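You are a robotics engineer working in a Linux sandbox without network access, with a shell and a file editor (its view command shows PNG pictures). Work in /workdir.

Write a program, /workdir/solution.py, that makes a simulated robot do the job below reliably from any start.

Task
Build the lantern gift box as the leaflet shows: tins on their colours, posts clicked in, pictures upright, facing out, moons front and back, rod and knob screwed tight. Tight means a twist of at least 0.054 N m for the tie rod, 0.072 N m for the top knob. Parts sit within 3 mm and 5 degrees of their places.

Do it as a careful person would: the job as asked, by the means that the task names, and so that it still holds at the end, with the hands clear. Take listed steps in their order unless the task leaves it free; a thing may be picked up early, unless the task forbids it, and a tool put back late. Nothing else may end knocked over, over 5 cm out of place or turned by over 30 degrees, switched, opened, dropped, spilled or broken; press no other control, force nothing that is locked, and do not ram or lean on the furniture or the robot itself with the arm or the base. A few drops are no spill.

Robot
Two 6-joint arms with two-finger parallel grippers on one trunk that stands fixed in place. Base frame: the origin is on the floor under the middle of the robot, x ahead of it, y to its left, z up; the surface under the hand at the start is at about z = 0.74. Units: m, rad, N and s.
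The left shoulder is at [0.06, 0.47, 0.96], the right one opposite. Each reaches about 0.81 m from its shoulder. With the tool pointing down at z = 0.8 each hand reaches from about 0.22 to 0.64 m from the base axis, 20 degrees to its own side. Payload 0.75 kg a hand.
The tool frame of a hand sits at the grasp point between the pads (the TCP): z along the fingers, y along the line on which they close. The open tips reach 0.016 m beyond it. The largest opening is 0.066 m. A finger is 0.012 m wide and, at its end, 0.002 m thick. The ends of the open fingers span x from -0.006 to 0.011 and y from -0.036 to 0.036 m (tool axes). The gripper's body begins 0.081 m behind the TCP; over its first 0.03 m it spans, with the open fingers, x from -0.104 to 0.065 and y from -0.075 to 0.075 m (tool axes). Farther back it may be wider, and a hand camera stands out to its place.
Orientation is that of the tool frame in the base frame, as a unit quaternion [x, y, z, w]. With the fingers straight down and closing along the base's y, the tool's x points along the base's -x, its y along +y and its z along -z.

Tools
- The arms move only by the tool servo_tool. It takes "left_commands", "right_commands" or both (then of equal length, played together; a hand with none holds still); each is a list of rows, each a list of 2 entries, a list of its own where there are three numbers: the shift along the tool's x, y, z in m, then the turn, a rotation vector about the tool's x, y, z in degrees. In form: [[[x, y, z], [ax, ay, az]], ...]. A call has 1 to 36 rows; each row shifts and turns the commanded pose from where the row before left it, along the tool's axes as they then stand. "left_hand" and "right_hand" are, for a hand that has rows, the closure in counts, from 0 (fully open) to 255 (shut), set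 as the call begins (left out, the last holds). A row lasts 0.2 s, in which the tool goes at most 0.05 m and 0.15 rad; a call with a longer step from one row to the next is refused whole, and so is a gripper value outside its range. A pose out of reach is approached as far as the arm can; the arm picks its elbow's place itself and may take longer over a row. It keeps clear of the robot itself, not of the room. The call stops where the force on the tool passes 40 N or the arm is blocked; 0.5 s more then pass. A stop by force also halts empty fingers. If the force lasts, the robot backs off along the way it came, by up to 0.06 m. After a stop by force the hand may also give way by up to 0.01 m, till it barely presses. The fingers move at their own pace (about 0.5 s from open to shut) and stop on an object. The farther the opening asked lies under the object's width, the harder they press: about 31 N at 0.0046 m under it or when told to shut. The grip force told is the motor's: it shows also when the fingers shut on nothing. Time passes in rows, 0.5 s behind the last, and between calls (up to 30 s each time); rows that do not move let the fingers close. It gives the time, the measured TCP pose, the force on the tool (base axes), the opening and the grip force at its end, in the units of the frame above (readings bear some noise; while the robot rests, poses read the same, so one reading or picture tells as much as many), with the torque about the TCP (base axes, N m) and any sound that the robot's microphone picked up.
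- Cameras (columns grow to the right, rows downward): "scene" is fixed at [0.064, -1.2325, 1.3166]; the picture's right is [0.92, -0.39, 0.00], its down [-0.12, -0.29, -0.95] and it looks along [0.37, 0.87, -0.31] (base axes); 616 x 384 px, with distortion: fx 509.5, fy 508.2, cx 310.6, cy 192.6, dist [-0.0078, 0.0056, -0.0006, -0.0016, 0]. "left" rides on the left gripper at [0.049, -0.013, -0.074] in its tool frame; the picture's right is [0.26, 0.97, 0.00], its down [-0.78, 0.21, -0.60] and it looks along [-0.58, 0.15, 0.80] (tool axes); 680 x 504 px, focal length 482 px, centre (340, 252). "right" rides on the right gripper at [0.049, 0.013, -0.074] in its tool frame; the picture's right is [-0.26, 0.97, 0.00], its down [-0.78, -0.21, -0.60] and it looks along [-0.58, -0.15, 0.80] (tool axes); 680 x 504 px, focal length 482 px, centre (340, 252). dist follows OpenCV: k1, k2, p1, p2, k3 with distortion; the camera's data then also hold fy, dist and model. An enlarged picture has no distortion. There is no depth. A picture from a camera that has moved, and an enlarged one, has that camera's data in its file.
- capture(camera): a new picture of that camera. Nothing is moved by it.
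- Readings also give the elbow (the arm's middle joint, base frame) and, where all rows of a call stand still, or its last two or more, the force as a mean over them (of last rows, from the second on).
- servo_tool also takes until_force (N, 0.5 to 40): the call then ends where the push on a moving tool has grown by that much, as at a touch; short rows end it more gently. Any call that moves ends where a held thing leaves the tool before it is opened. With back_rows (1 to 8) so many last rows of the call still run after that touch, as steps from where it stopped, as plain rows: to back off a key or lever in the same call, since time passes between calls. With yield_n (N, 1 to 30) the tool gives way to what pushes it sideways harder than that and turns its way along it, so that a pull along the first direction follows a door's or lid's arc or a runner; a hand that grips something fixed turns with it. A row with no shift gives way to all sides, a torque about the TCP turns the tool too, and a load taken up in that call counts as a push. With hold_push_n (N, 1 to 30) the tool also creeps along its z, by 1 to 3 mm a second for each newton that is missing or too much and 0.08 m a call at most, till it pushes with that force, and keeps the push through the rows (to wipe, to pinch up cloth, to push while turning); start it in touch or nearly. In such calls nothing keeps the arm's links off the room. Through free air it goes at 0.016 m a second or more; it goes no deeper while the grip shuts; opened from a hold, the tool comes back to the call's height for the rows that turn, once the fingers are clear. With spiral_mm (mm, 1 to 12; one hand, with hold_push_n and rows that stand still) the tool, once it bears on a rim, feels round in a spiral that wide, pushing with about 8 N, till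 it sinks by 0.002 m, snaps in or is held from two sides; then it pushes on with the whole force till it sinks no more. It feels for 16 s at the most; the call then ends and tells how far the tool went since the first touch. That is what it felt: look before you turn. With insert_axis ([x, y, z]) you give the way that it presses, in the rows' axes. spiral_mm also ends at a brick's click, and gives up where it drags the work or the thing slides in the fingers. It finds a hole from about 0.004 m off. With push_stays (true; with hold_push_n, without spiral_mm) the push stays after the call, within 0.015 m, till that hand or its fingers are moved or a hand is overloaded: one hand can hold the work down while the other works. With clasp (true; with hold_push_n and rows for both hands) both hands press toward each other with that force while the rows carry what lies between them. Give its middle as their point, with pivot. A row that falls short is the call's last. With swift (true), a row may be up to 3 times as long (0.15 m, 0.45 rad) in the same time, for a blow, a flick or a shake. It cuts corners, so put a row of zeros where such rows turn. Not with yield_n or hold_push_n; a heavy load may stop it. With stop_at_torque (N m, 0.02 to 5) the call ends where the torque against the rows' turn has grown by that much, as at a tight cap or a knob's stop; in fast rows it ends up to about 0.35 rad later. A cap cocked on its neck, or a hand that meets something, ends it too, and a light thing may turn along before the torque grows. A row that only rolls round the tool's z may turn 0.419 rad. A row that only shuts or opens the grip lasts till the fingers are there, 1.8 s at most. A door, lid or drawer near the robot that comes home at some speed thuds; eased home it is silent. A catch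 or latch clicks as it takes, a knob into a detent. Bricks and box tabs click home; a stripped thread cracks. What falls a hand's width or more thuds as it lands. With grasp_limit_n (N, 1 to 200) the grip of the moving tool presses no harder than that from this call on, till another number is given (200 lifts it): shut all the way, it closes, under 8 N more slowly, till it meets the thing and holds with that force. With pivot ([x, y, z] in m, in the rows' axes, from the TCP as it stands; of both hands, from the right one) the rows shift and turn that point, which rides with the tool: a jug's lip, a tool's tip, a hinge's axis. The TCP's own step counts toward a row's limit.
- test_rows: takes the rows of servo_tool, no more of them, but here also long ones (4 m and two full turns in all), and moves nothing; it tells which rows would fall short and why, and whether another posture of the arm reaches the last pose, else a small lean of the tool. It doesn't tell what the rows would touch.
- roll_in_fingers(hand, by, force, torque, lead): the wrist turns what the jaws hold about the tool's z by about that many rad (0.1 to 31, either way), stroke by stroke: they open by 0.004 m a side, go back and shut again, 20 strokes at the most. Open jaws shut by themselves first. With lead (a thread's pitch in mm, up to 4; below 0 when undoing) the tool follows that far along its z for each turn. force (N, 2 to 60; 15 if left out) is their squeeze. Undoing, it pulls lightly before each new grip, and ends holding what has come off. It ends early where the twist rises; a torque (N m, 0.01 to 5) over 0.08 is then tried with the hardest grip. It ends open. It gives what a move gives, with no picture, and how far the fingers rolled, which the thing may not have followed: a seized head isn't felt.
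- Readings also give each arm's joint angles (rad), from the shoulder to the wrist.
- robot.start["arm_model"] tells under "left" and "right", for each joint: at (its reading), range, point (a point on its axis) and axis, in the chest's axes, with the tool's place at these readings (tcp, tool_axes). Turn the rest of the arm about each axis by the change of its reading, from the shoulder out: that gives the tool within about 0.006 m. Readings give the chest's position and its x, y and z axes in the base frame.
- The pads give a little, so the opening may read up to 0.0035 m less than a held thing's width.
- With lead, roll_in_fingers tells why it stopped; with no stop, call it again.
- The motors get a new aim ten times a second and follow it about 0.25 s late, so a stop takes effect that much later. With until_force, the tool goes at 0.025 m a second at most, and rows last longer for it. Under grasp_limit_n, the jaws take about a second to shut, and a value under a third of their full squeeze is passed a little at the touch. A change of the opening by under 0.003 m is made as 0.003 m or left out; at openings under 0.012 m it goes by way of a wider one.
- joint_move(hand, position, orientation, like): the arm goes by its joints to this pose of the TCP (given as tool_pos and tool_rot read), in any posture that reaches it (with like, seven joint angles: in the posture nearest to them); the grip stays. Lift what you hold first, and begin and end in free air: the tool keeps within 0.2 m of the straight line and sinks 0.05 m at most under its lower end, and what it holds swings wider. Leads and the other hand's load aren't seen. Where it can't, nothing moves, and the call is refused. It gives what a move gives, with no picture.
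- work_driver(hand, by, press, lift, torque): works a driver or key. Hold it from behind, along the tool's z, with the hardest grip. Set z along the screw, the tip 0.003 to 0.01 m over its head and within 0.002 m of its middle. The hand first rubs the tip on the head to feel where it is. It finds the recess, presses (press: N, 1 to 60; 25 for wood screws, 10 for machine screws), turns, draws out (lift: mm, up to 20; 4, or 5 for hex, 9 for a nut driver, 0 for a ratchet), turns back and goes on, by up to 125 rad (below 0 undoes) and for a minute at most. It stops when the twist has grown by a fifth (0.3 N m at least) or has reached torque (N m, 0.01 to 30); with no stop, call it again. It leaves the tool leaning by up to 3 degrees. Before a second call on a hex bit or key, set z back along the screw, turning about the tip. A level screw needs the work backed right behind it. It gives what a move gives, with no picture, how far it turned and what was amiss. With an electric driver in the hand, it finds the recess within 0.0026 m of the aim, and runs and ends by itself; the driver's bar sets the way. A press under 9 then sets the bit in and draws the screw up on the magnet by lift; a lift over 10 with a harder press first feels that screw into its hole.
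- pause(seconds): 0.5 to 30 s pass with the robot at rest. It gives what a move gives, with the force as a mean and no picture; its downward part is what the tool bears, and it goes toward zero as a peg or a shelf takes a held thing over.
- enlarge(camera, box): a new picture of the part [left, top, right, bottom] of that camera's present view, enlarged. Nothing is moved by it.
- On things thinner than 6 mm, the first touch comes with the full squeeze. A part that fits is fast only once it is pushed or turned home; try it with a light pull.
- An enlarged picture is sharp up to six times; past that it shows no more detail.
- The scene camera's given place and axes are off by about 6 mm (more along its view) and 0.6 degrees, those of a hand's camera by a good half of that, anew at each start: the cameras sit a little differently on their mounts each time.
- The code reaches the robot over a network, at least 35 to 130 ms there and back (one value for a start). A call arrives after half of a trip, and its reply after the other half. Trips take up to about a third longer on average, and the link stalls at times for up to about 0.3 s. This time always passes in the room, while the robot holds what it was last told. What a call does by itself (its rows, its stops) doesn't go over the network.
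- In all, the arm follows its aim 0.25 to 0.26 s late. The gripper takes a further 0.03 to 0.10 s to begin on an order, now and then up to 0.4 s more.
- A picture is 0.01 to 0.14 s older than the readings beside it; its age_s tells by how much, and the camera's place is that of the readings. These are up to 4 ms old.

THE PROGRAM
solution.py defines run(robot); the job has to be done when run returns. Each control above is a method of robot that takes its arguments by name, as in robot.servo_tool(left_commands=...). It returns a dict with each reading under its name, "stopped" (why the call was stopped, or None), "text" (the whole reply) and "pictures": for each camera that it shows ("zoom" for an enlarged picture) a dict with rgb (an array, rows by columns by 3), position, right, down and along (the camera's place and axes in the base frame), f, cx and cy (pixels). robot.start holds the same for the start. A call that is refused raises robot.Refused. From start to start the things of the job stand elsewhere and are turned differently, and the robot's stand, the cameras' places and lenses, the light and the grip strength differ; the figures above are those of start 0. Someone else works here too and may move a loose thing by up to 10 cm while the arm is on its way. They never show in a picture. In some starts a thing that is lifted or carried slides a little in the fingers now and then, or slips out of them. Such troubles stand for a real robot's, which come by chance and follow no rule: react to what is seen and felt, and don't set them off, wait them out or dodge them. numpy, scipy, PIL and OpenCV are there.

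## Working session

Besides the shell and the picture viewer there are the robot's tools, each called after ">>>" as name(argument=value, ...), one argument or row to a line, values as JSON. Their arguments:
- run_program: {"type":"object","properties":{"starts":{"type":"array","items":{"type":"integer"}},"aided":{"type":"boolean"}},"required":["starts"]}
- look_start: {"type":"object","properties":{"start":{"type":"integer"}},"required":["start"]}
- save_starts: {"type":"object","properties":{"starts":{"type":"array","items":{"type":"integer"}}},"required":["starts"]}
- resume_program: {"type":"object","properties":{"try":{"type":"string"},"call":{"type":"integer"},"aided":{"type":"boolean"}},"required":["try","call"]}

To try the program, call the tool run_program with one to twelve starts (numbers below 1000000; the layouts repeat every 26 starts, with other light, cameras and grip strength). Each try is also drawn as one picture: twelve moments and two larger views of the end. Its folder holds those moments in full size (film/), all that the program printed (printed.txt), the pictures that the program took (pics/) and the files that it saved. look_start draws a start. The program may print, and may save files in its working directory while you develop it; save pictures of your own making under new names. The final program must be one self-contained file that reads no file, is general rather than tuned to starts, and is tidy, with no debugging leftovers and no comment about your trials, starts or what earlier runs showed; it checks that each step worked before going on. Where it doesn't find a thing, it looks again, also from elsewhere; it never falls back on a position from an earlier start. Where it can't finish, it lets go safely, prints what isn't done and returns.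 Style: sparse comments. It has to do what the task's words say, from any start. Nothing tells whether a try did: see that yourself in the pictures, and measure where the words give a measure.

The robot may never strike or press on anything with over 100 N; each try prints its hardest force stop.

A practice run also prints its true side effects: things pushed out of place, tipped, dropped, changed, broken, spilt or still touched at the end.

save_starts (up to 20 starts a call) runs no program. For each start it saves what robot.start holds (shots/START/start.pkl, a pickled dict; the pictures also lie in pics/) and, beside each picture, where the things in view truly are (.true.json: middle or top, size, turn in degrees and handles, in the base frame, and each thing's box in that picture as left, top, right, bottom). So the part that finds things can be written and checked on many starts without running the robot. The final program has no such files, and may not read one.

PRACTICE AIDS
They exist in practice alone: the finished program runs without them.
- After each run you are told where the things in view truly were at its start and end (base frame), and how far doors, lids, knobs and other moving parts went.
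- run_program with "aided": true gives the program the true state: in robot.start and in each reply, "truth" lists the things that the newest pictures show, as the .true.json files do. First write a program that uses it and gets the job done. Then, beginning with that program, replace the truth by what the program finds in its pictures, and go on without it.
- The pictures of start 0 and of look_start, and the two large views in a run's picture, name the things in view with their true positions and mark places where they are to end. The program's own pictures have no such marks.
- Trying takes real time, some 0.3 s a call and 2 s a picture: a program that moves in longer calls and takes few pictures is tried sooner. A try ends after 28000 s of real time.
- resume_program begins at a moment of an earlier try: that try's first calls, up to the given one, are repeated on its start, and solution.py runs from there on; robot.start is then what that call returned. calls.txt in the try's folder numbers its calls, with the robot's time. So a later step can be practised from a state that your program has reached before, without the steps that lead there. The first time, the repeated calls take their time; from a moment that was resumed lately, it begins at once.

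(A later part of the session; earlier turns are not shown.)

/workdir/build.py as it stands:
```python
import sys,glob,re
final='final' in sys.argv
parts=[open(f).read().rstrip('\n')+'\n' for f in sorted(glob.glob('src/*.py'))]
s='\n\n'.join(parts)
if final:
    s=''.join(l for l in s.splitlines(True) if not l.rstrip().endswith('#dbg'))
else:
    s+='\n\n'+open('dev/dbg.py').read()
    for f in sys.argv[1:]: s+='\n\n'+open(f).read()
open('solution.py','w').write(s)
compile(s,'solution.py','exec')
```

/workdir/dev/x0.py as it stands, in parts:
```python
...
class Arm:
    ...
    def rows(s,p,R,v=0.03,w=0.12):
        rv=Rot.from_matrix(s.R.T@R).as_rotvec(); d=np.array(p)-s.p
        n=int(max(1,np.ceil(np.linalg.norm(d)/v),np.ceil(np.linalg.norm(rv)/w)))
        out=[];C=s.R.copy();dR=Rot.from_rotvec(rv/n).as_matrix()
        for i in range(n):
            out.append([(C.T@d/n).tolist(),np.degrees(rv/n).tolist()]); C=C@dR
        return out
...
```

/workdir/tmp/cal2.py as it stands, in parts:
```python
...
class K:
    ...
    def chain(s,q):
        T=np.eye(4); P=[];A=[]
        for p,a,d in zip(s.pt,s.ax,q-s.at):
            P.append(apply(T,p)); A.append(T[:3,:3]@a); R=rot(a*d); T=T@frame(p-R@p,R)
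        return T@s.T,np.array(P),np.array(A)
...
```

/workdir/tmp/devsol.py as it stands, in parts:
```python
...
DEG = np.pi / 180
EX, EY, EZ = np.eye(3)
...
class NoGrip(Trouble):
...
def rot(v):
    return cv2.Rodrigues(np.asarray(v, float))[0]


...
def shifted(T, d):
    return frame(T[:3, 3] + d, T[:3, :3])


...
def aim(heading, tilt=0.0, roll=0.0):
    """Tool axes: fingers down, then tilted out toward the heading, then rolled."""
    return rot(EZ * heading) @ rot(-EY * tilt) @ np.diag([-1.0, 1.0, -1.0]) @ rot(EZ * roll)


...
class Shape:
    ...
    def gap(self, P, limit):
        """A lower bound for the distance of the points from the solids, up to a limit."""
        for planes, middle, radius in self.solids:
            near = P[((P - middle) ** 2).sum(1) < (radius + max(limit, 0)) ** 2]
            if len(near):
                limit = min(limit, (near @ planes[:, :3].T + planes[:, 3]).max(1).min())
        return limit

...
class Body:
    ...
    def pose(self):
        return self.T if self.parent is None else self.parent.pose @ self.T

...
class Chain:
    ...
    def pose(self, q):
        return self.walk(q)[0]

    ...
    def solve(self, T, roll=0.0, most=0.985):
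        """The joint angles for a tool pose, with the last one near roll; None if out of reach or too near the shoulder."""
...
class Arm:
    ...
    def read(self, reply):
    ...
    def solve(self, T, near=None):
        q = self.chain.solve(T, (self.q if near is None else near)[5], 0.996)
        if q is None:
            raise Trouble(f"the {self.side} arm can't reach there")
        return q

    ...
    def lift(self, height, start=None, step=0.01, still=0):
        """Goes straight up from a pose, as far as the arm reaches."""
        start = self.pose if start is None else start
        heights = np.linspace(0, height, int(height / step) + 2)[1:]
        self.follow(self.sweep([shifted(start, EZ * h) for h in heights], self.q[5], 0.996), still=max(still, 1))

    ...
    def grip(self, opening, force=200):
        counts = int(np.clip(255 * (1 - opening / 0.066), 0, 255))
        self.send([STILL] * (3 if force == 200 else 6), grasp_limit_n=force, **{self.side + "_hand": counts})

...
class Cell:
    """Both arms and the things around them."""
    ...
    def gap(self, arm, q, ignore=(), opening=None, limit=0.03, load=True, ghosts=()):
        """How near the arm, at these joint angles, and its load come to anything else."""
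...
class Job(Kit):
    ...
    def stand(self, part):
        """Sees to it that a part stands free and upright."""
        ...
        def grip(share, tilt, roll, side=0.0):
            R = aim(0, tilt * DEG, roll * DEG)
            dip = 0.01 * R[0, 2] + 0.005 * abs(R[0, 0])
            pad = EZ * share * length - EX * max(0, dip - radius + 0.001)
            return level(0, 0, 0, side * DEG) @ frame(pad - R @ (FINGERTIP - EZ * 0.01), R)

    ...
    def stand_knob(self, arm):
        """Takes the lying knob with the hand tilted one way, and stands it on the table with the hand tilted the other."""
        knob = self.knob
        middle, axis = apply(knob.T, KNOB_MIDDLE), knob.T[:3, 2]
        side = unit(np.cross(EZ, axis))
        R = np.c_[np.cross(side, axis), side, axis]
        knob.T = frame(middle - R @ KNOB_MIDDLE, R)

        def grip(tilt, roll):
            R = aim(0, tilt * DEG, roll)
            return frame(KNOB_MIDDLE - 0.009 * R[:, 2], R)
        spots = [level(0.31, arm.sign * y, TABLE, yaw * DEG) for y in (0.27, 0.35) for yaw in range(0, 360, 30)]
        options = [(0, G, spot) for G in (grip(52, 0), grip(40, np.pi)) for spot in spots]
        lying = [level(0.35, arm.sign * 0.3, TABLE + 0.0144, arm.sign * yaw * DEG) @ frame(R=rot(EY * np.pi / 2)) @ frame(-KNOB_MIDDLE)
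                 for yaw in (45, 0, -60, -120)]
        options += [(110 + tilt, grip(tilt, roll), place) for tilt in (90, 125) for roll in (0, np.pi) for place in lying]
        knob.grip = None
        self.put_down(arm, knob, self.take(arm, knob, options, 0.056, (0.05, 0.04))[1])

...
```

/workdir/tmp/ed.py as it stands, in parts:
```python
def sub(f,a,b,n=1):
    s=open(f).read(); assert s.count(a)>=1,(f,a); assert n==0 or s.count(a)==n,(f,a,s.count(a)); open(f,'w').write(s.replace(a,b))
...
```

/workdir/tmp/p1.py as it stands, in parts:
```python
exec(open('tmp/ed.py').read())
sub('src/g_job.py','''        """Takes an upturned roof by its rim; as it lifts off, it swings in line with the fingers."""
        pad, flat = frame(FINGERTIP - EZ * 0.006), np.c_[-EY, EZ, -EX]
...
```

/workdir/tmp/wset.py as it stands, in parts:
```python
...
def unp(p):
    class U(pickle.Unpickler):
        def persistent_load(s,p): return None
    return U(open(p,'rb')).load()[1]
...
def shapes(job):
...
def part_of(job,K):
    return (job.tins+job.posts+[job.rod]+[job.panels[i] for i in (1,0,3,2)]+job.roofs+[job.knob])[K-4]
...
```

```bash
cd /workdir && grep -n "def knob_shape" -A16 src/c_parts.py; grep -n "^def aim" -A6 src/a_geom.py; grep -n "def heading" -A5 src/d_arm.py; grep -n "def stretch" -A5 src/d_arm.py; grep -n "def hand_shape" -A22 src/c_parts.py; grep -h "RETRY" runs/07[24]_start*/log.txt runs/068_start*/log.txt | sed 's/^\[[0-9]*\] //; s/\[.*//' | sort | uniq -c | sort -rn
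```

```text
120:def knob_shape():
121-    S = Shape().lathe([(10.8, 0.2), (10.8, 13.6)], GOLD).lathe([(14.4, 13.6), (14.4, 26.2), (1.5, KNOB_HEIGHT)], GOLD)
122-    S.circle(EZ * 0.2, 10.8, GOLD, normal=-EZ, rim=True)
123-    S.circle(EZ * 13.6, 14.4, GOLD, normal=-EZ, rim=True)
124-    S.circle(EZ * 26.2, 14.4, GOLD, rim=True)
125-    return S.mark("gold", column(3, 30, 4) + square(6, 20)).mark("gold", ring(24, 17, 2) + column(-20, 54, 2), -0.6)
126-
127-
128-@functools.lru_cache(None)
129-def hand_shape(opening):
130-    """Fingers and gripper body in the tool frame."""
131-    S = Shape()
132-    for s in (-1, 1):
133-        def at(*p):
134-            return (np.reshape(p, (-1, 3)) + [0, opening / 2, 0]) * [1, s, 1]
135-        A, B, C, E, F = at(8.2, -0.4, 14.1, -1.5, -0.4, 14.1, -20.85, 5, -38.5, 8.05, 2.35, 14.1, 18.6, 24.9, -38.5)
136-        S.solid(np.vstack([A, B, C, E, F, at(-1.5, 2.3, 14.1, 18.6, 5, -38.5, -20.8, 25, -38.5,
125:def aim(heading, tilt=0.0, roll=0.0):
126-    """Tool axes: fingers down, then tilted out toward the heading, then rolled."""
127-    return rot(EZ * heading) @ rot(-EY * tilt) @ np.diag([-1.0, 1.0, -1.0]) @ rot(EZ * roll)
128-
129-
130-def blend(A, B, s):
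131-    return frame(A[:3, 3] + s * (B[:3, 3] - A[:3, 3]), A[:3, :3] @ rot(s * rotvec(A[:3, :3].T @ B[:3, :3])))
130:    def heading(self, point):
131-        """The direction from the shoulder to a point, in degrees."""
132-        return turn_about(EZ, EX, point - self.chain.shoulder) / DEG
133-
134-    def solve(self, T, near=None):
135-        q = self.chain.solve(T, (self.q if near is None else near)[5], 0.996)
46:    def stretch(self, T):
47-        return norm(apply(T, self.back) - self.shoulder) / sum(self.lengths)
48-
49-    def solve(self, T, roll=0.0, most=0.985):
50-        """The joint angles for a tool pose, with the last one near roll; None if out of reach or too near the shoulder."""
51-        if self.stretch(T) > most or norm((T[:3, 3] - self.shoulder)[:2]) < 0.15:
129:def hand_shape(opening):
130-    """Fingers and gripper body in the tool frame."""
131-    S = Shape()
132-    for s in (-1, 1):
133-        def at(*p):
134-            return (np.reshape(p, (-1, 3)) + [0, opening / 2, 0]) * [1, s, 1]
135-        A, B, C, E, F = at(8.2, -0.4, 14.1, -1.5, -0.4, 14.1, -20.85, 5, -38.5, 8.05, 2.35, 14.1, 18.6, 24.9, -38.5)
136-        S.solid(np.vstack([A, B, C, E, F, at(-1.5, 2.3, 14.1, 18.6, 5, -38.5, -20.8, 25, -38.5,
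137-                                             -30, 8, -65, -30, 28, -65, 19, 8, -81, 19, 28, -81, -26, 8, -81, -26, 28, -81)]))
138-        S.solid(np.vstack([at(x, y, z) for y in (6, 28) for x, z in ((17, -38), (26, -44), (30, -53), (27, -63), (17, -67))]))
139-        for a, b, share in ((A, B, 1), (B, C, 0.6), (E, F, 0.5)):
140-            S.line(a, a + share * (b - a), (A + B + C + F) / 4 - a, 0.5 * EX - EZ, contrast=DARK)
141-    S.box((-24, -76, -103), (24, 76, -81)).box((-30, -32, -215), (40, 32, -103))
142-    return S.box((-105, -26, -145), (-30, 26, -86)).box((24, -22, -106), (62, 22, -88))
143-
144-
145-def camera_shape():
146-    return Shape().box((-9, -9, -19), (9, 9, -1))
147-
148-
149-def link_shape():
150-    return Shape().box((-35, -35, -25), (35, 35, 330))
151-
     10 RETRY the base is out of reach 
      9 RETRY a roof is nowhere to be seen 
      8 RETRY the panel has slid in the fingers 
      8 RETRY the base isn't where it was 
      3 RETRY the post doesn't go in 
      3 RETRY the knob isn't where it was 
      3 RETRY a panel sticks in its grooves 
      2 RETRY the tin slipped from the fingers 
      2 RETRY the post isn't in its place 
      2 RETRY the panel isn't where it was 
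      2 RETRY the knob slipped from the fingers 
      1 RETRY the tin has slid in the fingers 
      1 RETRY the small roof slipped from the fingers 
      1 RETRY the small roof isn't where it was 
      1 RETRY the small roof isn't between the fingers 
      1 RETRY the rod has slid in the fingers 
      1 RETRY the large roof sticks on the rod 
      1 RETRY the large roof slipped from the fingers 
      1 RETRY the large roof has slid in the fingers 
      1 RETRY a panel doesn't find its grooves 
```

```bash
cd /workdir && python - <<'E'
exec(open('tmp/ed.py').read())
sub('src/g_job.py','''        """Takes the lying knob with the hand tilted one way, and stands it on the table with the hand tilted the other."""''','''        """Like turn_up, for the lying knob, which the fingers may also take aslant."""''',1)
sub('src/g_job.py',"""        def grip(tilt, roll):
            R = aim(0, tilt * DEG, roll)
""","""        def grip(tilt, roll, skew=0):
            R = rot(EX * skew * DEG) @ aim(0, tilt * DEG, roll)
""",1)
sub('src/g_job.py',"""        options += [(110 + tilt, grip(tilt, roll), place) for tilt in (90, 125) for roll in (0, np.pi) for place in lying]
""","""        options += [(200 + abs(tilt - 90) + 3 * abs(skew), grip(tilt, roll, skew), place) for tilt in (35, 45, 55, 70, 90, 110, 125, 135, 145)
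                    for roll in (0, np.pi) for skew in (0, -20, 20, -40, 40) for place in lying]
""",1)
E
python build.py dev/aided.py dev/full.py && cp solution.py tmp/devsol.py && cp tmp/final_a.py solution.py
python tmp/cov.py knob 80 1 > tmp/cov_knob.txt & python tmp/cov.py knob 80 2 > tmp/cov_knob2.txt; wait; cat tmp/cov_knob*.txt | sort -k4,4 -k1,1 | grep -v " ok \["; cat tmp/cov_knob*.txt | awk '{print $NF}' | sort -n | tail -3; ls dev/e2[0-4].py; cat dev/e24.py
```

```text
knob ok 0.7875
knob ok 0.8625
0.19 -0.39 76 no way to take the knob [] 2
0.20 0.12 22 no way to take the knob [] 3
0.20 0.12 40 no way to take the knob [] 4
0.21 0.11 283 no way to take the knob [] 3
0.23 0.14 310 no way to take the knob [] 3
0.26 0.11 330 no way to take the knob [] 2
0.35 0.11 33 no way to take the knob [] 1
0.40 0.05 217 no way to take the knob [] 2
0.53 0.04 301 no way to take the knob [] 0
0.57 -0.01 155 no way to take the knob [] 0
0.59 0.02 46 no way to take the knob [] 0
0.61 0.05 327 no way to take the knob [] 0
0.62 -0.03 131 no way to take the knob [] 0
0.62 0.01 283 no way to take the knob [] 0
0.65 -0.03 292 no way to take the knob [] 0
0.65 0.05 217 no way to take the knob [] 0
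0.66 -0.00 88 no way to take the knob [] 0
0.66 0.01 306 no way to take the knob [] 0
0.67 -0.11 109 no way to take the knob [] 0
0.68 0.00 249 no way to take the knob [] 0
0.69 -0.01 211 no way to take the knob [] 0
0.69 -0.04 57 no way to take the knob [] 0
0.70 0.07 122 no way to take the knob [] 0
0.71 -0.05 348 no way to take the knob [] 0
0.71 -0.06 276 no way to take the knob [] 0
0.71 -0.17 115 no way to take the knob [] 0
0.71 0.07 130 no way to take the knob [] 0
0.70 0.22 287 wont ['l_0.35,0.30', 'l_0.35,0.30', 'l_0.35,0.30', 'l_0.35,0.30'] 3
3
3
4
dev/e20.py
dev/e21.py
dev/e22.py
dev/e23.py
dev/e24.py
class Held(BaseException): pass
_hold=Job.hold
def hold(s,*a,**k):
    _hold(s,*a,**k); raise Held()
Job.hold=hold
@guarded
def run(robot):
    job=Lantern(robot); steps=job.steps()
    for K in range(4):
        job.persist(steps[K][1]); job.done+=1
    first=int(RNG.random()<.6)
    for n in range(4):
        K=17+first; roof=job.roofs[first]; c=CALLS[0]; CAP[0]=c+170; note('STEP',K,steps[K][0])
        def step():
            if n and not step.begun: step.begun=True; raise Missing(roof,'was dropped on purpose')
            steps[K][1]()
        step.begun=False
        try: trouble=job.persist(step)
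        except Held: trouble=None
        except Enough: trouble='capped'
        CAP[0]=1e9; note('OUTCOME',roof.name,trouble or 'ok',CALLS[0]-c)
        if trouble or n==3: break
        arm=next(a for a in job.arms if a.load); job.stray=0
        for _ in range(200):
            T=frame((RNG.uniform(.4,.48),RNG.uniform(-.17,-.05),RNG.uniform(.89,.95)),aim(RNG.uniform(0,80)*DEG,RNG.uniform(85,115)*DEG,RNG.choice([0,np.pi])))
            q=arm.chain.solve(T,0.0,.97)
            if q is not None and job.gap(arm,q)>.025 and job.route(arm,q): break
        job.travel(arm,q); arm.load=None; roof.attach(None); note('DROP',roof.name,roof.place,roof.T[:3,2])
        arm.grip(.066); arm.grip(.066); arm.aimed=None
        job.things.remove(roof); job.rest(arm); job.things.append(roof); roof.goal=None
    for arm in job.arms: job.let_go(arm)
```

```bash
cd /workdir && cat > tmp/c168.py <<'E'
import os; os.environ.setdefault('SOL','/workdir/tmp/devsol.py')
exec(open('/workdir/tmp/wset.py').read())
job=unp('/workdir/runs/'+sys.argv[1]); shapes(job); part=part_of(job,job.done); print(part.name,part.middle,part.T[:3,2],part.T[:3,0],job.base.place, job.rack.place)
def choose(s,arm,part,options,opening,lift,release=None,good=.007):
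    Gs={G.tobytes():G for _,G,_ in options}; rows=[]
    for G in Gs.values():
        q=[arm.chain.solve(shifted(part.pose@G,EZ*h),0.,.98) for h in(.006,lift[0])]
        if q[0] is None or q[1] is None: continue
        g=min(s.gap(arm,x,arm.mate.bodies,opening,.007,load=False) for x in (q[0],(3*q[0]+q[1])/4))
        n=0;m=0
        for c,G2,P in options:
            if G2 is G or G2.tobytes()==G.tobytes():
                qq=[arm.chain.solve(shifted(P@G,EZ*h),0.,.98) for h in(.006*(P[2,2]<.5),lift[1])]
                if qq[0] is not None and qq[1] is not None:
                    n+=1; m+=s.gap(arm,qq[0],[part,*arm.mate.bodies],opening,.007,load=False)>.001
        rows.append((round(g*1000,1),n,m,(part.pose@G)[:3,2].round(2),(part.pose@G)[:3,0].round(2),G[:3,3].round(3)))
    print(arm.side,len(Gs),'grips',len({P.tobytes() for _,_,P in options}),'places',len(rows),'reachable')
    for r in sorted(rows,key=lambda r:-r[0])[:12]: print('  ',r)
    raise NoGrip('x')
Cell.choose=choose
job.stray=0
try: job.stand(part)
except Trouble as e: print(e)
E
python tmp/c168.py 075_start168/fail11.pkl; python tmp/c168.py 075_start174/fail6.pkl;  python tmp/c168.py 075_start171/$(cd runs/075_start171; ls fail*)
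```

```text
post [ 0.29 -0.16  0.75] [ 0.76  0.65 -0.  ] [ 0.05 -0.06 -1.  ] [0.28 0.   0.74] [0.55 0.16 0.74]
left 88 grips 84 places 0 reachable
right 52 grips 24 places 15 reachable
   (np.float64(4.9), 3, np.int64(0), array([-0.19, -0.26, -0.95]), array([ 0.74,  0.6 , -0.31]), array([-0.01, -0.  ,  0.02]))
   (np.float64(4.9), 3, np.int64(0), array([-0.19, -0.27, -0.94]), array([ 0.74,  0.6 , -0.32]), array([-0.01, -0.  ,  0.02]))
   (np.float64(4.9), 3, np.int64(0), array([-0.2 , -0.27, -0.94]), array([ 0.73,  0.59, -0.33]), array([-0.01, -0.  ,  0.02]))
   (np.float64(4.9), 3, np.int64(0), array([-0.22, -0.29, -0.93]), array([ 0.73,  0.59, -0.35]), array([-0.01, -0.  ,  0.02]))
   (np.float64(-7.1), 5, np.int64(3), array([-0.21, -0.28, -0.94]), array([-0.73, -0.59,  0.34]), array([-0.01,  0.  ,  0.08]))
   (np.float64(-8.2), 4, np.int64(2), array([-0.21, -0.28, -0.94]), array([-0.73, -0.59,  0.34]), array([-0.01,  0.  ,  0.05]))
   (np.float64(-8.2), 6, np.int64(3), array([-0.21, -0.28, -0.94]), array([-0.73, -0.59,  0.34]), array([-0.01,  0.  ,  0.1 ]))
   (np.float64(-8.5), 6, np.int64(3), array([-0.36, -0.4 , -0.85]), array([-0.67, -0.52,  0.53]), array([-0.01,  0.  ,  0.08]))
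   (np.float64(-8.7), 5, np.int64(3), array([-0.36, -0.4 , -0.85]), array([-0.67, -0.52,  0.53]), array([-0.01,  0.  ,  0.05]))
   (np.float64(-9.3), 9, np.int64(4), array([-0.47, -0.48, -0.74]), array([-0.6 , -0.44,  0.67]), array([-0.  ,  0.  ,  0.08]))
   (np.float64(-14.6), 9, np.int64(4), array([-0.47, -0.48, -0.74]), array([-0.6 , -0.44,  0.67]), array([-0.  ,  0.  ,  0.05]))
   (np.float64(-15.3), 10, np.int64(4), array([-0.57, -0.55, -0.61]), array([-0.51, -0.35,  0.79]), array([-0.  ,  0.  ,  0.05]))
x
tin [ 0.71 -0.24  0.76] [ 0.02 -1.   -0.02] [ 0.04  0.02 -1.  ] [ 0.28 -0.    0.74] [0.54 0.26 0.74]
left 88 grips 91 places 0 reachable
right 88 grips 28 places 6 reachable
   (np.float64(-11.0), 0, 0, array([ 0.55,  0.21, -0.81]), array([-0.12,  0.98,  0.17]), array([-0.  , -0.  ,  0.08]))
   (np.float64(-15.8), 0, 0, array([ 0.57,  0.13, -0.81]), array([-0.08,  0.99,  0.1 ]), array([-0.  , -0.  ,  0.07]))
   (np.float64(-16.8), 4, np.int64(1), array([ 0.52,  0.37, -0.77]), array([-0.22,  0.93,  0.3 ]), array([-0.  , -0.  ,  0.06]))
   (np.float64(-18.5), 4, np.int64(1), array([ 0.55,  0.36, -0.75]), array([-0.22,  0.93,  0.29]), array([-0.  , -0.  ,  0.06]))
   (np.float64(-18.8), 0, 0, array([ 0.54,  0.23, -0.81]), array([ 0.14, -0.97, -0.19]), array([-0.  , -0.  ,  0.06]))
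   (np.float64(-19.3), 4, np.int64(0), array([ 0.54,  0.41, -0.74]), array([ 0.25, -0.91, -0.32]), array([-0.  , -0.  ,  0.05]))
x
post [ 0.2  -0.02  0.78] [ 0.08  1.   -0.  ] [-0. -0. -1.] [0.28 0.   0.74] [0.54 0.2  0.74]
left 88 grips 81 places 54 reachable
   (np.float64(-13.7), 21, np.int64(17), array([-0.01, -0.13, -0.99]), array([-0.08, -0.99,  0.13]), array([-0.01,  0.  ,  0.13]))
   (np.float64(-13.7), 21, np.int64(17), array([-0.01, -0.15, -0.99]), array([-0.08, -0.98,  0.15]), array([-0.01,  0.  ,  0.13]))
   (np.float64(-13.7), 21, np.int64(17), array([-0.01, -0.14, -0.99]), array([-0.08, -0.99,  0.14]), array([-0.01,  0.  ,  0.13]))
   (np.float64(-13.7), 46, np.int64(32), array([-0.03, -0.4 , -0.91]), array([ 0.08,  0.91, -0.4 ]), array([-0.01, -0.  ,  0.12]))
   (np.float64(-13.8), 44, np.int64(32), array([-0.03, -0.34, -0.94]), array([ 0.08,  0.94, -0.34]), array([-0.01, -0.  ,  0.12]))
   (np.float64(-13.8), 19, np.int64(18), array([-0.03, -0.3 , -0.95]), array([ 0.08,  0.95, -0.3 ]), array([-0.01, -0.  ,  0.12]))
   (np.float64(-13.8), 21, np.int64(17), array([-0.01, -0.11, -0.99]), array([-0.08, -0.99,  0.11]), array([-0.01,  0.  ,  0.13]))
   (np.float64(-13.8), 45, np.int64(31), array([-0.03, -0.39, -0.92]), array([ 0.08,  0.92, -0.39]), array([-0.01, -0.  ,  0.12]))
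   (np.float64(-13.8), 21, np.int64(17), array([-0.01, -0.17, -0.99]), array([-0.08, -0.98,  0.17]), array([-0.01,  0.  ,  0.13]))
   (np.float64(-13.9), 43, np.int64(33), array([-0.03, -0.34, -0.94]), array([-0.08, -0.94,  0.34]), array([-0.01,  0.  ,  0.13]))
   (np.float64(-13.9), 19, np.int64(18), array([-0.02, -0.25, -0.97]), array([ 0.08,  0.96, -0.25]), array([-0.01, -0.  ,  0.12]))
   (np.float64(-13.9), 21, np.int64(17), array([-0.02, -0.18, -0.98]), array([-0.08, -0.98,  0.18]), array([-0.01,  0.  ,  0.13]))
right 50 grips 24 places 6 reachable
   (np.float64(-14.5), 6, np.int64(3), array([-0.03, -0.3 , -0.95]), array([-0.08, -0.95,  0.3 ]), array([-0.01,  0.  ,  0.12]))
   (np.float64(-15.2), 6, np.int64(3), array([-0.03, -0.33, -0.94]), array([-0.08, -0.94,  0.34]), array([-0.01,  0.  ,  0.11]))
   (np.float64(-15.9), 6, np.int64(3), array([-0.03, -0.34, -0.94]), array([-0.08, -0.94,  0.34]), array([-0.01,  0.  ,  0.1 ]))
   (np.float64(-17.5), 5, np.int64(3), array([-0.03, -0.34, -0.94]), array([-0.08, -0.94,  0.34]), array([-0.01,  0.  ,  0.08]))
   (np.float64(-19.6), 4, np.int64(2), array([-0.03, -0.34, -0.94]), array([-0.08, -0.94,  0.34]), array([-0.01,  0.  ,  0.05]))
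   (np.float64(-22.1), 5, np.int64(3), array([-0.04, -0.53, -0.85]), array([-0.07, -0.84,  0.53]), array([-0.01,  0.  ,  0.05]))
x
```

```bash
cd /workdir && python build.py dev/aided.py dev/full.py && python dev/dry.py 3 | tail -1; cat dev/full.py
```

```text
3 done 21 791 42
run=guarded(run)
```

>>> run_program(
  starts=[199,200,201,202,203,204,205,206,207,208,209,210],
  aided=false,
)

```text
start 199: the program ran to its end; ended at 1742 s after 881 calls; force stops 0; side effects: none; picture: runs/077_start199/film.png
truly, at the start (base frame, m): lantern base middle [0.527, -0.011, 0.76], turned -103.0 degrees; tea tin middle [0.446, 0.222, 0.799], turned -92.0 degrees; tea tin middle [0.451, 0.358, 0.799], turned -92.0 degrees; tea tin middle [0.443, 0.154, 0.799], turned -92.0 degrees; tea tin middle [0.448, 0.29, 0.799], turned -92.0 degrees; moon panel middle [0.605, 0.318, 0.815], turned -92.0 degrees; blossom panel middle [0.599, 0.182, 0.815], turned -92.0 degrees; moon panel middle [0.667, 0.315, 0.815], turned -92.0 degrees; blossom panel middle [0.662, 0.179, 0.815], turned -92.0 degrees; large roof middle [0.64, -0.245, 0.775], turned -90.0 degrees; small roof middle [0.424, -0.194, 0.766], turned 87.0 degrees; corner post middle [0.524, 0.305, 0.825], turned -92.0 degrees; corner post middle [0.522, 0.253, 0.825], turned -92.0 degrees; corner post middle [0.52, 0.201, 0.825], turned -92.0 degrees; corner post middle [0.518, 0.149, 0.825], turned -92.0 degrees; tie rod middle [0.526, 0.357, 0.852], turned -92.0 degrees
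truly, at the end (base frame, m): lantern base middle [0.286, -0.008, 0.76], turned -94.0 degrees; blossom panel middle [0.281, -0.075, 0.836], turned -4.0 degrees; moon panel middle [0.219, -0.004, 0.836], turned -94.0 degrees; blossom panel middle [0.29, 0.058, 0.836], turned 176.0 degrees; large roof middle [0.285, -0.008, 0.92], turned -4.0 degrees; small roof middle [0.285, -0.008, 0.958], turned 177.0 degrees; corner post middle [0.216, -0.07, 0.83], turned 87.0 degrees; corner post middle [0.347, -0.078, 0.83], turned 87.0 degrees; corner post middle [0.224, 0.062, 0.83], turned -94.0 degrees; corner post middle [0.356, 0.053, 0.83], turned -94.0 degrees; top knob middle [0.286, -0.008, 0.994], turned 137.0 degrees; lantern parts stand middle [0.55, 0.25, 0.753], turned -92.0 degrees

start 200: the program ran to its end; ended at 1967 s after 1059 calls; force stops 0; side effects: none; picture: runs/077_start200/film.png
truly, at the start (base frame, m): lantern base middle [0.523, 0.002, 0.76], turned -176.0 degrees; tea tin middle [0.459, 0.224, 0.799], turned -89.0 degrees; tea tin middle [0.455, 0.36, 0.799], turned -89.0 degrees; tea tin middle [0.461, 0.156, 0.799], turned -89.0 degrees; tea tin middle [0.457, 0.292, 0.799], turned -89.0 degrees; moon panel middle [0.611, 0.33, 0.815], turned -89.0 degrees; blossom panel middle [0.615, 0.194, 0.815], turned -89.0 degrees; moon panel middle [0.674, 0.332, 0.815], turned -89.0 degrees; blossom panel middle [0.677, 0.196, 0.815], turned -89.0 degrees; large roof middle [0.64, -0.245, 0.775], turned -90.0 degrees; small roof middle [0.437, -0.19, 0.766], turned -120.0 degrees; corner post middle [0.532, 0.312, 0.825], turned -89.0 degrees; corner post middle [0.533, 0.26, 0.825], turned -89.0 degrees; corner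 post middle [0.534, 0.208, 0.825], turned -89.0 degrees; corner post middle [0.536, 0.156, 0.825], turned -89.0 degrees; tie rod middle [0.53, 0.364, 0.852], turned -89.0 degrees
truly, at the end (base frame, m): lantern base middle [0.268, 0.001, 0.76], turned 179.0 degrees; moon panel middle [0.269, 0.068, 0.836], turned 179.0 degrees; large roof middle [0.267, 0.001, 0.92], turned -1.0 degrees; small roof middle [0.267, 0.002, 0.958], turned -91.0 degrees; corner post middle [0.2, -0.063, 0.83], turned 89.0 degrees; corner post middle [0.204, 0.069, 0.83], turned -92.0 degrees; corner post middle [0.336, 0.066, 0.83], turned -92.0 degrees; top knob middle [0.268, 0.002, 0.994], turned 108.0 degrees

start 201: the program ran to its end; ended at 1793 s after 925 calls; force stops 0; side effects: none; picture: runs/077_start201/film.png
truly, at the start (base frame, m): lantern base middle [0.53, -0.021, 0.76], turned -73.0 degrees; tea tin middle [0.451, 0.223, 0.799], turned -93.0 degrees; tea tin middle [0.459, 0.359, 0.799], turned -93.0 degrees; tea tin middle [0.447, 0.156, 0.799], turned -93.0 degrees; tea tin middle [0.455, 0.291, 0.799], turned -93.0 degrees; moon panel middle [0.612, 0.316, 0.815], turned -93.0 degrees; blossom panel middle [0.604, 0.18, 0.815], turned -93.0 degrees; moon panel middle [0.675, 0.312, 0.815], turned -93.0 degrees; blossom panel middle [0.666, 0.176, 0.815], turned -93.0 degrees; large roof middle [0.64, -0.245, 0.775], turned -90.0 degrees; small roof middle [0.47, -0.203, 0.766], turned -90.0 degrees; corner post middle [0.531, 0.305, 0.825], turned -93.0 degrees; corner post middle [0.528, 0.253, 0.825], turned -93.0 degrees; corner post middle [0.525, 0.201, 0.825], turned -93.0 degrees; corner post middle [0.522, 0.149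, 0.825], turned -93.0 degrees; tie rod middle [0.534, 0.357, 0.852], turned -93.0 degrees
truly, at the end (base frame, m): lantern base middle [0.28, 0.0, 0.76], turned -91.0 degrees; blossom panel middle [0.279, -0.066, 0.836], turned -1.0 degrees; blossom panel middle [0.281, 0.066, 0.836], turned 179.0 degrees; large roof middle [0.279, 0.001, 0.92], turned -1.0 degrees; small roof middle [0.28, 0.0, 0.958], turned -1.0 degrees; corner post middle [0.213, -0.065, 0.83], turned 89.0 degrees; corner post middle [0.345, -0.067, 0.83], turned 89.0 degrees; corner post middle [0.346, 0.065, 0.83], turned -90.0 degrees; top knob middle [0.28, 0.0, 0.994], turned 20.0 degrees; lantern parts stand middle [0.558, 0.252, 0.753], turned -93.0 degrees

start 202: the program ran to its end; ended at 1756 s after 927 calls; force stops 0; side effects: none; picture: runs/077_start202/film.png
truly, at the start (base frame, m): lantern base middle [0.492, -0.057, 0.76], turned -67.0 degrees; tea tin middle [0.455, 0.176, 0.799], turned -90.0 degrees; tea tin middle [0.455, 0.312, 0.799], turned -90.0 degrees; tea tin middle [0.455, 0.108, 0.799], turned -90.0 degrees; tea tin middle [0.455, 0.244, 0.799], turned -90.0 degrees; moon panel middle [0.61, 0.278, 0.815], turned -90.0 degrees; blossom panel middle [0.61, 0.142, 0.815], turned -90.0 degrees; moon panel middle [0.673, 0.278, 0.815], turned -90.0 degrees; blossom panel middle [0.673, 0.142, 0.815], turned -90.0 degrees; large roof middle [0.64, -0.295, 0.775], turned -90.0 degrees; small roof middle [0.47, -0.253, 0.766], turned -90.0 degrees; corner post middle [0.53, 0.262, 0.825], turned -90.0 degrees; corner post middle [0.53, 0.21, 0.825], turned -90.0 degrees; corner post middle [0.53, 0.158, 0.825], turned -90.0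 degrees; corner post middle [0.53, 0.106, 0.825], turned -90.0 degrees; tie rod middle [0.53, 0.314, 0.852], turned -90.0 degrees
truly, at the end (base frame, m): lantern base middle [0.286, 0.005, 0.76], turned -90.0 degrees; blossom panel middle [0.286, -0.06, 0.836], turned 0.0 degrees; moon panel middle [0.219, 0.005, 0.836], turned -90.0 degrees; blossom panel middle [0.286, 0.072, 0.836], turned -180.0 degrees; large roof middle [0.285, 0.005, 0.92], turned 1.0 degrees; small roof middle [0.285, 0.005, 0.958], turned 1.0 degrees; corner post middle [0.22, -0.061, 0.83], turned 90.0 degrees; corner post middle [0.352, -0.06, 0.83], turned -90.0 degrees; corner post middle [0.219, 0.071, 0.83], turned -90.0 degrees; corner post middle [0.351, 0.072, 0.83], turned -90.0 degrees; top knob middle [0.286, 0.005, 0.994], turned -29.0 degrees; orange t-shirt middle [0.471, 0.668, 0.776], its own corners (two of the hem, then the upper outer ends) [[0.475, 0.589, 0.745], [0.467, 0.661, 0.745], [0.569, 0.717, 0.745], [0.394, 0.613, 0.745]], the middle of its top edge [0.493, 0.752, 0.749], 20% lying open; roof board middle [0.575, -0.295, 0.747], turned -90.0 degrees; garment tub middle [0.48, 0.665, 0.782], turned 0.0 degrees

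start 203: the program ran to its end; ended at 2025 s after 1022 calls; force stops 1, the hardest at 44 N; side effects: none; picture: runs/077_start203/film.png
truly, at the start (base frame, m): lantern base middle [0.534, -0.019, 0.76], turned 15.0 degrees; tea tin middle [0.443, 0.227, 0.799], turned -93.0 degrees; tea tin middle [0.45, 0.363, 0.799], turned -93.0 degrees; tea tin middle [0.439, 0.159, 0.799], turned -93.0 degrees; tea tin middle [0.446, 0.295, 0.799], turned -93.0 degrees; moon panel middle [0.603, 0.321, 0.815], turned -93.0 degrees; blossom panel middle [0.595, 0.185, 0.815], turned -93.0 degrees; moon panel middle [0.666, 0.317, 0.815], turned -93.0 degrees; blossom panel middle [0.658, 0.181, 0.815], turned -93.0 degrees; large roof middle [0.64, -0.245, 0.775], turned -90.0 degrees; small roof middle [0.428, -0.222, 0.766], turned -124.0 degrees; corner post middle [0.522, 0.309, 0.825], turned -93.0 degrees; corner post middle [0.519, 0.257, 0.825], turned -93.0 degrees; corner post middle [0.516, 0.205, 0.825], turned -93.0 degrees; corner post middle [0.513, 0.153, 0.825], turned -93.0 degrees; tie rod middle [0.525, 0.361, 0.852], turned -93.0 degrees
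truly, at the end (base frame, m): lantern base middle [0.285, 0.002, 0.76], turned -1.0 degrees; moon panel middle [0.285, 0.068, 0.836], turned 179.0 degrees; blossom panel middle [0.218, 0.003, 0.836], turned -91.0 degrees; large roof middle [0.284, 0.001, 0.92], turned -1.0 degrees; small roof middle [0.284, 0.001, 0.958], turned -91.0 degrees; corner post middle [0.217, -0.063, 0.83], turned 89.0 degrees; corner post middle [0.22, 0.069, 0.83], turned -90.0 degrees; corner post middle [0.352, 0.066, 0.83], turned -91.0 degrees; top knob middle [0.284, 0.002, 0.994], turned 72.0 degrees; lantern parts stand middle [0.548, 0.256, 0.753], turned -92.0 degrees

start 204: the program ran to its end; ended at 1881 s after 995 calls; force stops 1, the hardest at 40 N; side effects: none; picture: runs/077_start204/film.png
truly, at the start (base frame, m): lantern base middle [0.572, -0.053, 0.76], turned -93.0 degrees; tea tin middle [0.472, 0.164, 0.799], turned -90.0 degrees; tea tin middle [0.473, 0.3, 0.799], turned -90.0 degrees; tea tin middle [0.471, 0.096, 0.799], turned -90.0 degrees; tea tin middle [0.472, 0.232, 0.799], turned -90.0 degrees; moon panel middle [0.628, 0.265, 0.815], turned -90.0 degrees; blossom panel middle [0.627, 0.129, 0.815], turned -90.0 degrees; moon panel middle [0.69, 0.265, 0.815], turned -90.0 degrees; blossom panel middle [0.69, 0.129, 0.815], turned -90.0 degrees; large roof middle [0.622, -0.364, 0.775], turned -12.0 degrees; small roof middle [0.431, -0.3, 0.766], turned -97.0 degrees; corner post middle [0.548, 0.25, 0.825], turned -90.0 degrees; corner post middle [0.547, 0.198, 0.825], turned -90.0 degrees; corner post middle [0.547, 0.146, 0.825], turned -90.0 degrees; corner post middle [0.546, 0.094, 0.825], turned -90.0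 degrees; tie rod middle [0.548, 0.302, 0.852], turned -90.0 degrees
truly, at the end (base frame, m): lantern base middle [0.282, 0.005, 0.76], turned -89.0 degrees; blossom panel middle [0.283, -0.061, 0.836], turned 1.0 degrees; blossom panel middle [0.282, 0.071, 0.836], turned -179.0 degrees; large roof middle [0.282, 0.005, 0.92], turned 91.0 degrees; small roof middle [0.281, 0.004, 0.958], turned 0.0 degrees; corner post middle [0.216, -0.062, 0.83], turned 91.0 degrees; corner post middle [0.348, -0.061, 0.83], turned -179.0 degrees; corner post middle [0.347, 0.071, 0.83], turned -180.0 degrees; top knob middle [0.282, 0.005, 0.994], turned 105.0 degrees; roof board middle [0.575, -0.295, 0.747], turned -90.0 degrees; orange t-shirt middle [0.471, 0.668, 0.776], its own corners (two of the hem, then the upper outer ends) [[0.475, 0.589, 0.745], [0.467, 0.661, 0.745], [0.569, 0.717, 0.745], [0.394, 0.613, 0.745]], the middle of its top edge [0.493, 0.752, 0.749], 20% lying open

start 205: the program ran to its end; ended at 2070 s after 1045 calls; force stops 0; side effects: none; picture: runs/077_start205/film.png
truly, at the start (base frame, m): lantern base middle [0.627, -0.129, 0.76], turned 173.0 degrees; tea tin middle [0.455, 0.126, 0.799], turned -90.0 degrees; tea tin middle [0.455, 0.262, 0.799], turned -90.0 degrees; tea tin middle [0.455, 0.058, 0.799], turned -90.0 degrees; tea tin middle [0.455, 0.194, 0.799], turned -90.0 degrees; moon panel middle [0.61, 0.228, 0.815], turned -90.0 degrees; blossom panel middle [0.61, 0.092, 0.815], turned -90.0 degrees; moon panel middle [0.673, 0.228, 0.815], turned -90.0 degrees; blossom panel middle [0.673, 0.092, 0.815], turned -90.0 degrees; large roof middle [0.64, -0.345, 0.775], turned -90.0 degrees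; small roof middle [0.47, -0.303, 0.766], turned -90.0 degrees; corner post middle [0.53, 0.212, 0.825], turned -90.0 degrees; corner post middle [0.53, 0.16, 0.825], turned -90.0 degrees; corner post middle [0.53, 0.108, 0.825], turned -90.0 degrees; corner post middle [0.53, 0.056, 0.825], turned -90.0 degrees; tie rod middle [0.53, 0.264, 0.852], turned -90.0 degrees
truly, at the end (base frame, m): lantern base middle [0.281, -0.004, 0.76], turned -180.0 degrees; moon panel middle [0.281, -0.069, 0.836], turned 0.0 degrees; moon panel middle [0.281, 0.062, 0.836], turned -180.0 degrees; large roof middle [0.28, -0.004, 0.92], turned 0.0 degrees; small roof middle [0.28, -0.004, 0.958], turned 0.0 degrees; corner post middle [0.215, -0.07, 0.83], turned 91.0 degrees; corner post middle [0.347, -0.07, 0.83], turned -90.0 degrees; corner post middle [0.347, 0.062, 0.83], turned -180.0 degrees; top knob middle [0.281, -0.004, 0.994], turned 90.0 degrees; orange t-shirt middle [0.471, 0.618, 0.776], its own corners (two of the hem, then the upper outer ends) [[0.475, 0.539, 0.745], [0.467, 0.611, 0.745], [0.569, 0.667, 0.745], [0.394, 0.563, 0.745]], the middle of its top edge [0.493, 0.702, 0.749], 20% lying open; garment tub middle [0.48, 0.615, 0.782], turned 0.0 degrees; roof board middle [0.575, -0.345, 0.747], turned -90.0 degrees

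start 206: the program ran to its end; ended at 1796 s after 903 calls; force stops 0; side effects: none; picture: runs/077_start206/film.png
truly, at the start (base frame, m): lantern base middle [0.518, -0.015, 0.76], turned -179.0 degrees; tea tin middle [0.457, 0.209, 0.799], turned -84.0 degrees; tea tin middle [0.443, 0.345, 0.799], turned -84.0 degrees; tea tin middle [0.464, 0.142, 0.799], turned -84.0 degrees; tea tin middle [0.45, 0.277, 0.799], turned -84.0 degrees; moon panel middle [0.601, 0.327, 0.815], turned -84.0 degrees; blossom panel middle [0.615, 0.191, 0.815], turned -84.0 degrees; moon panel middle [0.663, 0.333, 0.815], turned -84.0 degrees; blossom panel middle [0.677, 0.198, 0.815], turned -84.0 degrees; large roof middle [0.627, -0.274, 0.775], turned -95.0 degrees; small roof middle [0.438, -0.197, 0.766], turned -141.0 degrees; corner post middle [0.523, 0.303, 0.825], turned -84.0 degrees; corner post middle [0.528, 0.251, 0.825], turned -84.0 degrees; corner post middle [0.534, 0.199, 0.825], turned -84.0 degrees; corner post middle [0.539, 0.147, 0.825], turned -84.0 degrees; tie rod middle [0.518, 0.354, 0.852], turned -84.0 degrees
truly, at the end (base frame, m): lantern base middle [0.281, 0.001, 0.76], turned 179.0 degrees; moon panel middle [0.281, -0.065, 0.836], turned -1.0 degrees; moon panel middle [0.282, 0.067, 0.836], turned 179.0 degrees; blossom panel middle [0.215, 0.003, 0.836], turned -91.0 degrees; large roof middle [0.28, 0.001, 0.92], turned -1.0 degrees; small roof middle [0.28, 0.0, 0.958], turned -91.0 degrees; corner post middle [0.214, -0.064, 0.83], turned 90.0 degrees; corner post middle [0.346, -0.066, 0.83], turned 89.0 degrees; corner post middle [0.216, 0.068, 0.83], turned -92.0 degrees; corner post middle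 [0.348, 0.066, 0.83], turned -91.0 degrees; top knob middle [0.281, 0.001, 0.994], turned -19.0 degrees; lantern parts stand middle [0.546, 0.251, 0.753], turned -78.0 degrees

start 207: the program ran to its end; ended at 1781 s after 929 calls; force stops 0; side effects: none; picture: runs/077_start207/film.png
truly, at the start (base frame, m): lantern base middle [0.621, -0.116, 0.76], turned -13.0 degrees; tea tin middle [0.456, 0.126, 0.799], turned -89.0 degrees; tea tin middle [0.454, 0.262, 0.799], turned -89.0 degrees; tea tin middle [0.456, 0.058, 0.799], turned -89.0 degrees; tea tin middle [0.455, 0.194, 0.799], turned -89.0 degrees; moon panel middle [0.61, 0.23, 0.815], turned -89.0 degrees; blossom panel middle [0.611, 0.094, 0.815], turned -89.0 degrees; moon panel middle [0.672, 0.231, 0.815], turned -89.0 degrees; blossom panel middle [0.674, 0.095, 0.815], turned -89.0 degrees; large roof middle [0.64, -0.345, 0.775], turned -90.0 degrees; small roof middle [0.43, -0.325, 0.766], turned 100.0 degrees; corner post middle [0.53, 0.213, 0.825], turned -89.0 degrees; corner post middle [0.53, 0.161, 0.825], turned -89.0 degrees; corner post middle [0.531, 0.109, 0.825], turned -89.0 degrees; corner post middle [0.531, 0.057, 0.825], turned -89.0 degrees; tie rod middle [0.529, 0.265, 0.852], turned -89.0 degrees
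truly, at the end (base frame, m): lantern base middle [0.286, 0.004, 0.76], turned -1.0 degrees; moon panel middle [0.285, -0.062, 0.836], turned -1.0 degrees; moon panel middle [0.288, 0.07, 0.836], turned 179.0 degrees; blossom panel middle [0.22, 0.005, 0.836], turned -91.0 degrees; large roof middle [0.285, 0.004, 0.92], turned -1.0 degrees; small roof middle [0.285, 0.003, 0.958], turned 179.0 degrees; corner post middle [0.218, -0.061, 0.83], turned 89.0 degrees; corner post middle [0.35, -0.064, 0.83], turned -92.0 degrees; corner post middle [0.221, 0.071, 0.83], turned -92.0 degrees; corner post middle [0.353, 0.068, 0.83], turned 178.0 degrees; top knob middle [0.286, 0.003, 0.994], turned 157.0 degrees; orange t-shirt middle [0.471, 0.618, 0.776], its own corners (two of the hem, then the upper outer ends) [[0.475, 0.539, 0.745], [0.467, 0.611, 0.745], [0.569, 0.667, 0.745], [0.394, 0.563, 0.745]], the middle of its top edge [0.493, 0.702, 0.749], 20% lying open; garment tub middle [0.48, 0.615, 0.782], turned 0.0 degrees; roof board middle [0.575, -0.345, 0.747], turned -90.0 degrees

start 208: the program ran to its end; ended at 1724 s after 877 calls; force stops 0; side effects: none; picture: runs/077_start208/film.png
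truly, at the start (base frame, m): lantern base middle [0.548, -0.011, 0.76], turned -102.0 degrees; tea tin middle [0.447, 0.213, 0.799], turned -90.0 degrees; tea tin middle [0.447, 0.349, 0.799], turned -90.0 degrees; tea tin middle [0.447, 0.145, 0.799], turned -90.0 degrees; tea tin middle [0.447, 0.281, 0.799], turned -90.0 degrees; moon panel middle [0.602, 0.316, 0.815], turned -90.0 degrees; blossom panel middle [0.602, 0.18, 0.815], turned -90.0 degrees; moon panel middle [0.665, 0.316, 0.815], turned -90.0 degrees; blossom panel middle [0.665, 0.18, 0.815], turned -90.0 degrees; large roof middle [0.635, -0.305, 0.775], turned -91.0 degrees; small roof middle [0.428, -0.205, 0.766], turned 127.0 degrees; corner post middle [0.522, 0.3, 0.825], turned -90.0 degrees; corner post middle [0.522, 0.248, 0.825], turned -90.0 degrees; corner post middle [0.522, 0.196, 0.825], turned -90.0 degrees; corner post middle [0.522, 0.144, 0.825], turned -90.0 degrees; tie rod middle [0.522, 0.352, 0.852], turned -90.0 degrees
truly, at the end (base frame, m): lantern base middle [0.284, 0.003, 0.76], turned -86.0 degrees; blossom panel middle [0.28, 0.069, 0.836], turned -176.0 degrees; large roof middle [0.284, 0.003, 0.92], turned 4.0 degrees; small roof middle [0.285, 0.003, 0.958], turned -176.0 degrees; corner post middle [0.214, 0.064, 0.83], turned -86.0 degrees; corner post middle [0.345, 0.073, 0.83], turned -87.0 degrees; top knob middle [0.284, 0.003, 0.994], turned -25.0 degrees; lantern parts stand middle [0.547, 0.251, 0.753], turned -89.0 degrees

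start 209: the program ran to its end; ended at 1809 s after 951 calls; force stops 0; side effects: none; picture: runs/077_start209/film.png
truly, at the start (base frame, m): lantern base middle [0.52, -0.028, 0.76], turned -99.0 degrees; tea tin middle [0.462, 0.219, 0.799], turned -88.0 degrees; tea tin middle [0.457, 0.355, 0.799], turned -88.0 degrees; tea tin middle [0.465, 0.151, 0.799], turned -88.0 degrees; tea tin middle [0.46, 0.287, 0.799], turned -88.0 degrees; moon panel middle [0.613, 0.327, 0.815], turned -88.0 degrees; blossom panel middle [0.619, 0.192, 0.815], turned -88.0 degrees; moon panel middle [0.676, 0.33, 0.815], turned -88.0 degrees; blossom panel middle [0.681, 0.194, 0.815], turned -88.0 degrees; large roof middle [0.624, -0.258, 0.775], turned -91.0 degrees; small roof middle [0.454, -0.204, 0.766], turned -7.0 degrees; corner post middle [0.534, 0.308, 0.825], turned -88.0 degrees; corner post middle [0.536, 0.256, 0.825], turned -88.0 degrees; corner post middle [0.538, 0.204, 0.825], turned -88.0 degrees; corner post middle [0.54, 0.152, 0.825], turned -88.0 degrees; tie rod middle [0.532, 0.36, 0.852], turned -88.0 degrees
truly, at the end (base frame, m): lantern base middle [0.28, 0.002, 0.76], turned -90.0 degrees; blossom panel middle [0.28, 0.069, 0.836], turned 180.0 degrees; large roof middle [0.279, 0.001, 0.92], turned 0.0 degrees; small roof middle [0.279, 0.001, 0.958], turned 90.0 degrees; corner post middle [0.214, 0.068, 0.83], turned -90.0 degrees; corner post middle [0.346, 0.068, 0.83], turned -90.0 degrees; top knob middle [0.28, 0.002, 0.994], turned -28.0 degrees; lantern parts stand middle [0.565, 0.259, 0.753], turned -87.0 degrees; roof board middle [0.559, -0.257, 0.747], turned -91.0 degrees

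start 210: the program ran to its end; ended at 2070 s after 1028 calls; force stops 0; side effects: none; picture: runs/077_start210/film.png
truly, at the start (base frame, m): lantern base middle [0.49, -0.017, 0.76], turned 10.0 degrees; tea tin middle [0.465, 0.228, 0.799], turned -85.0 degrees; tea tin middle [0.452, 0.364, 0.799], turned -85.0 degrees; tea tin middle [0.471, 0.161, 0.799], turned -85.0 degrees; tea tin middle [0.458, 0.296, 0.799], turned -85.0 degrees; moon panel middle [0.609, 0.344, 0.815], turned -85.0 degrees; blossom panel middle [0.622, 0.209, 0.815], turned -85.0 degrees; moon panel middle [0.672, 0.35, 0.815], turned -85.0 degrees; blossom panel middle [0.685, 0.215, 0.815], turned -85.0 degrees; large roof middle [0.64, -0.245, 0.775], turned -90.0 degrees; small roof middle [0.448, -0.253, 0.766], turned 6.0 degrees; corner post middle [0.531, 0.321, 0.825], turned -85.0 degrees; corner post middle [0.536, 0.269, 0.825], turned -85.0 degrees; corner post middle [0.541, 0.217, 0.825], turned -85.0 degrees; corner post middle [0.546, 0.166, 0.825], turned -85.0 degrees; tie rod middle [0.526, 0.373, 0.852], turned -85.0 degrees
truly, at the end (base frame, m): lantern base middle [0.273, 0.006, 0.76], turned -1.0 degrees; moon panel middle [0.272, -0.06, 0.836], turned 0.0 degrees; moon panel middle [0.274, 0.072, 0.836], turned 179.0 degrees; blossom panel middle [0.207, 0.007, 0.836], turned -91.0 degrees; large roof middle [0.273, 0.006, 0.92], turned 0.0 degrees; small roof middle [0.273, 0.006, 0.958], turned 90.0 degrees; corner post middle [0.206, -0.059, 0.83], turned 89.0 degrees; corner post middle [0.338, -0.06, 0.83], turned -90.0 degrees; corner post middle [0.207, 0.073, 0.83], turned -90.0 degrees; corner post middle [0.339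, 0.072, 0.83], turned -91.0 degrees; top knob middle [0.273, 0.006, 0.994], turned 93.0 degrees; lantern parts stand middle [0.564, 0.27, 0.753], turned -85.0 degrees
```

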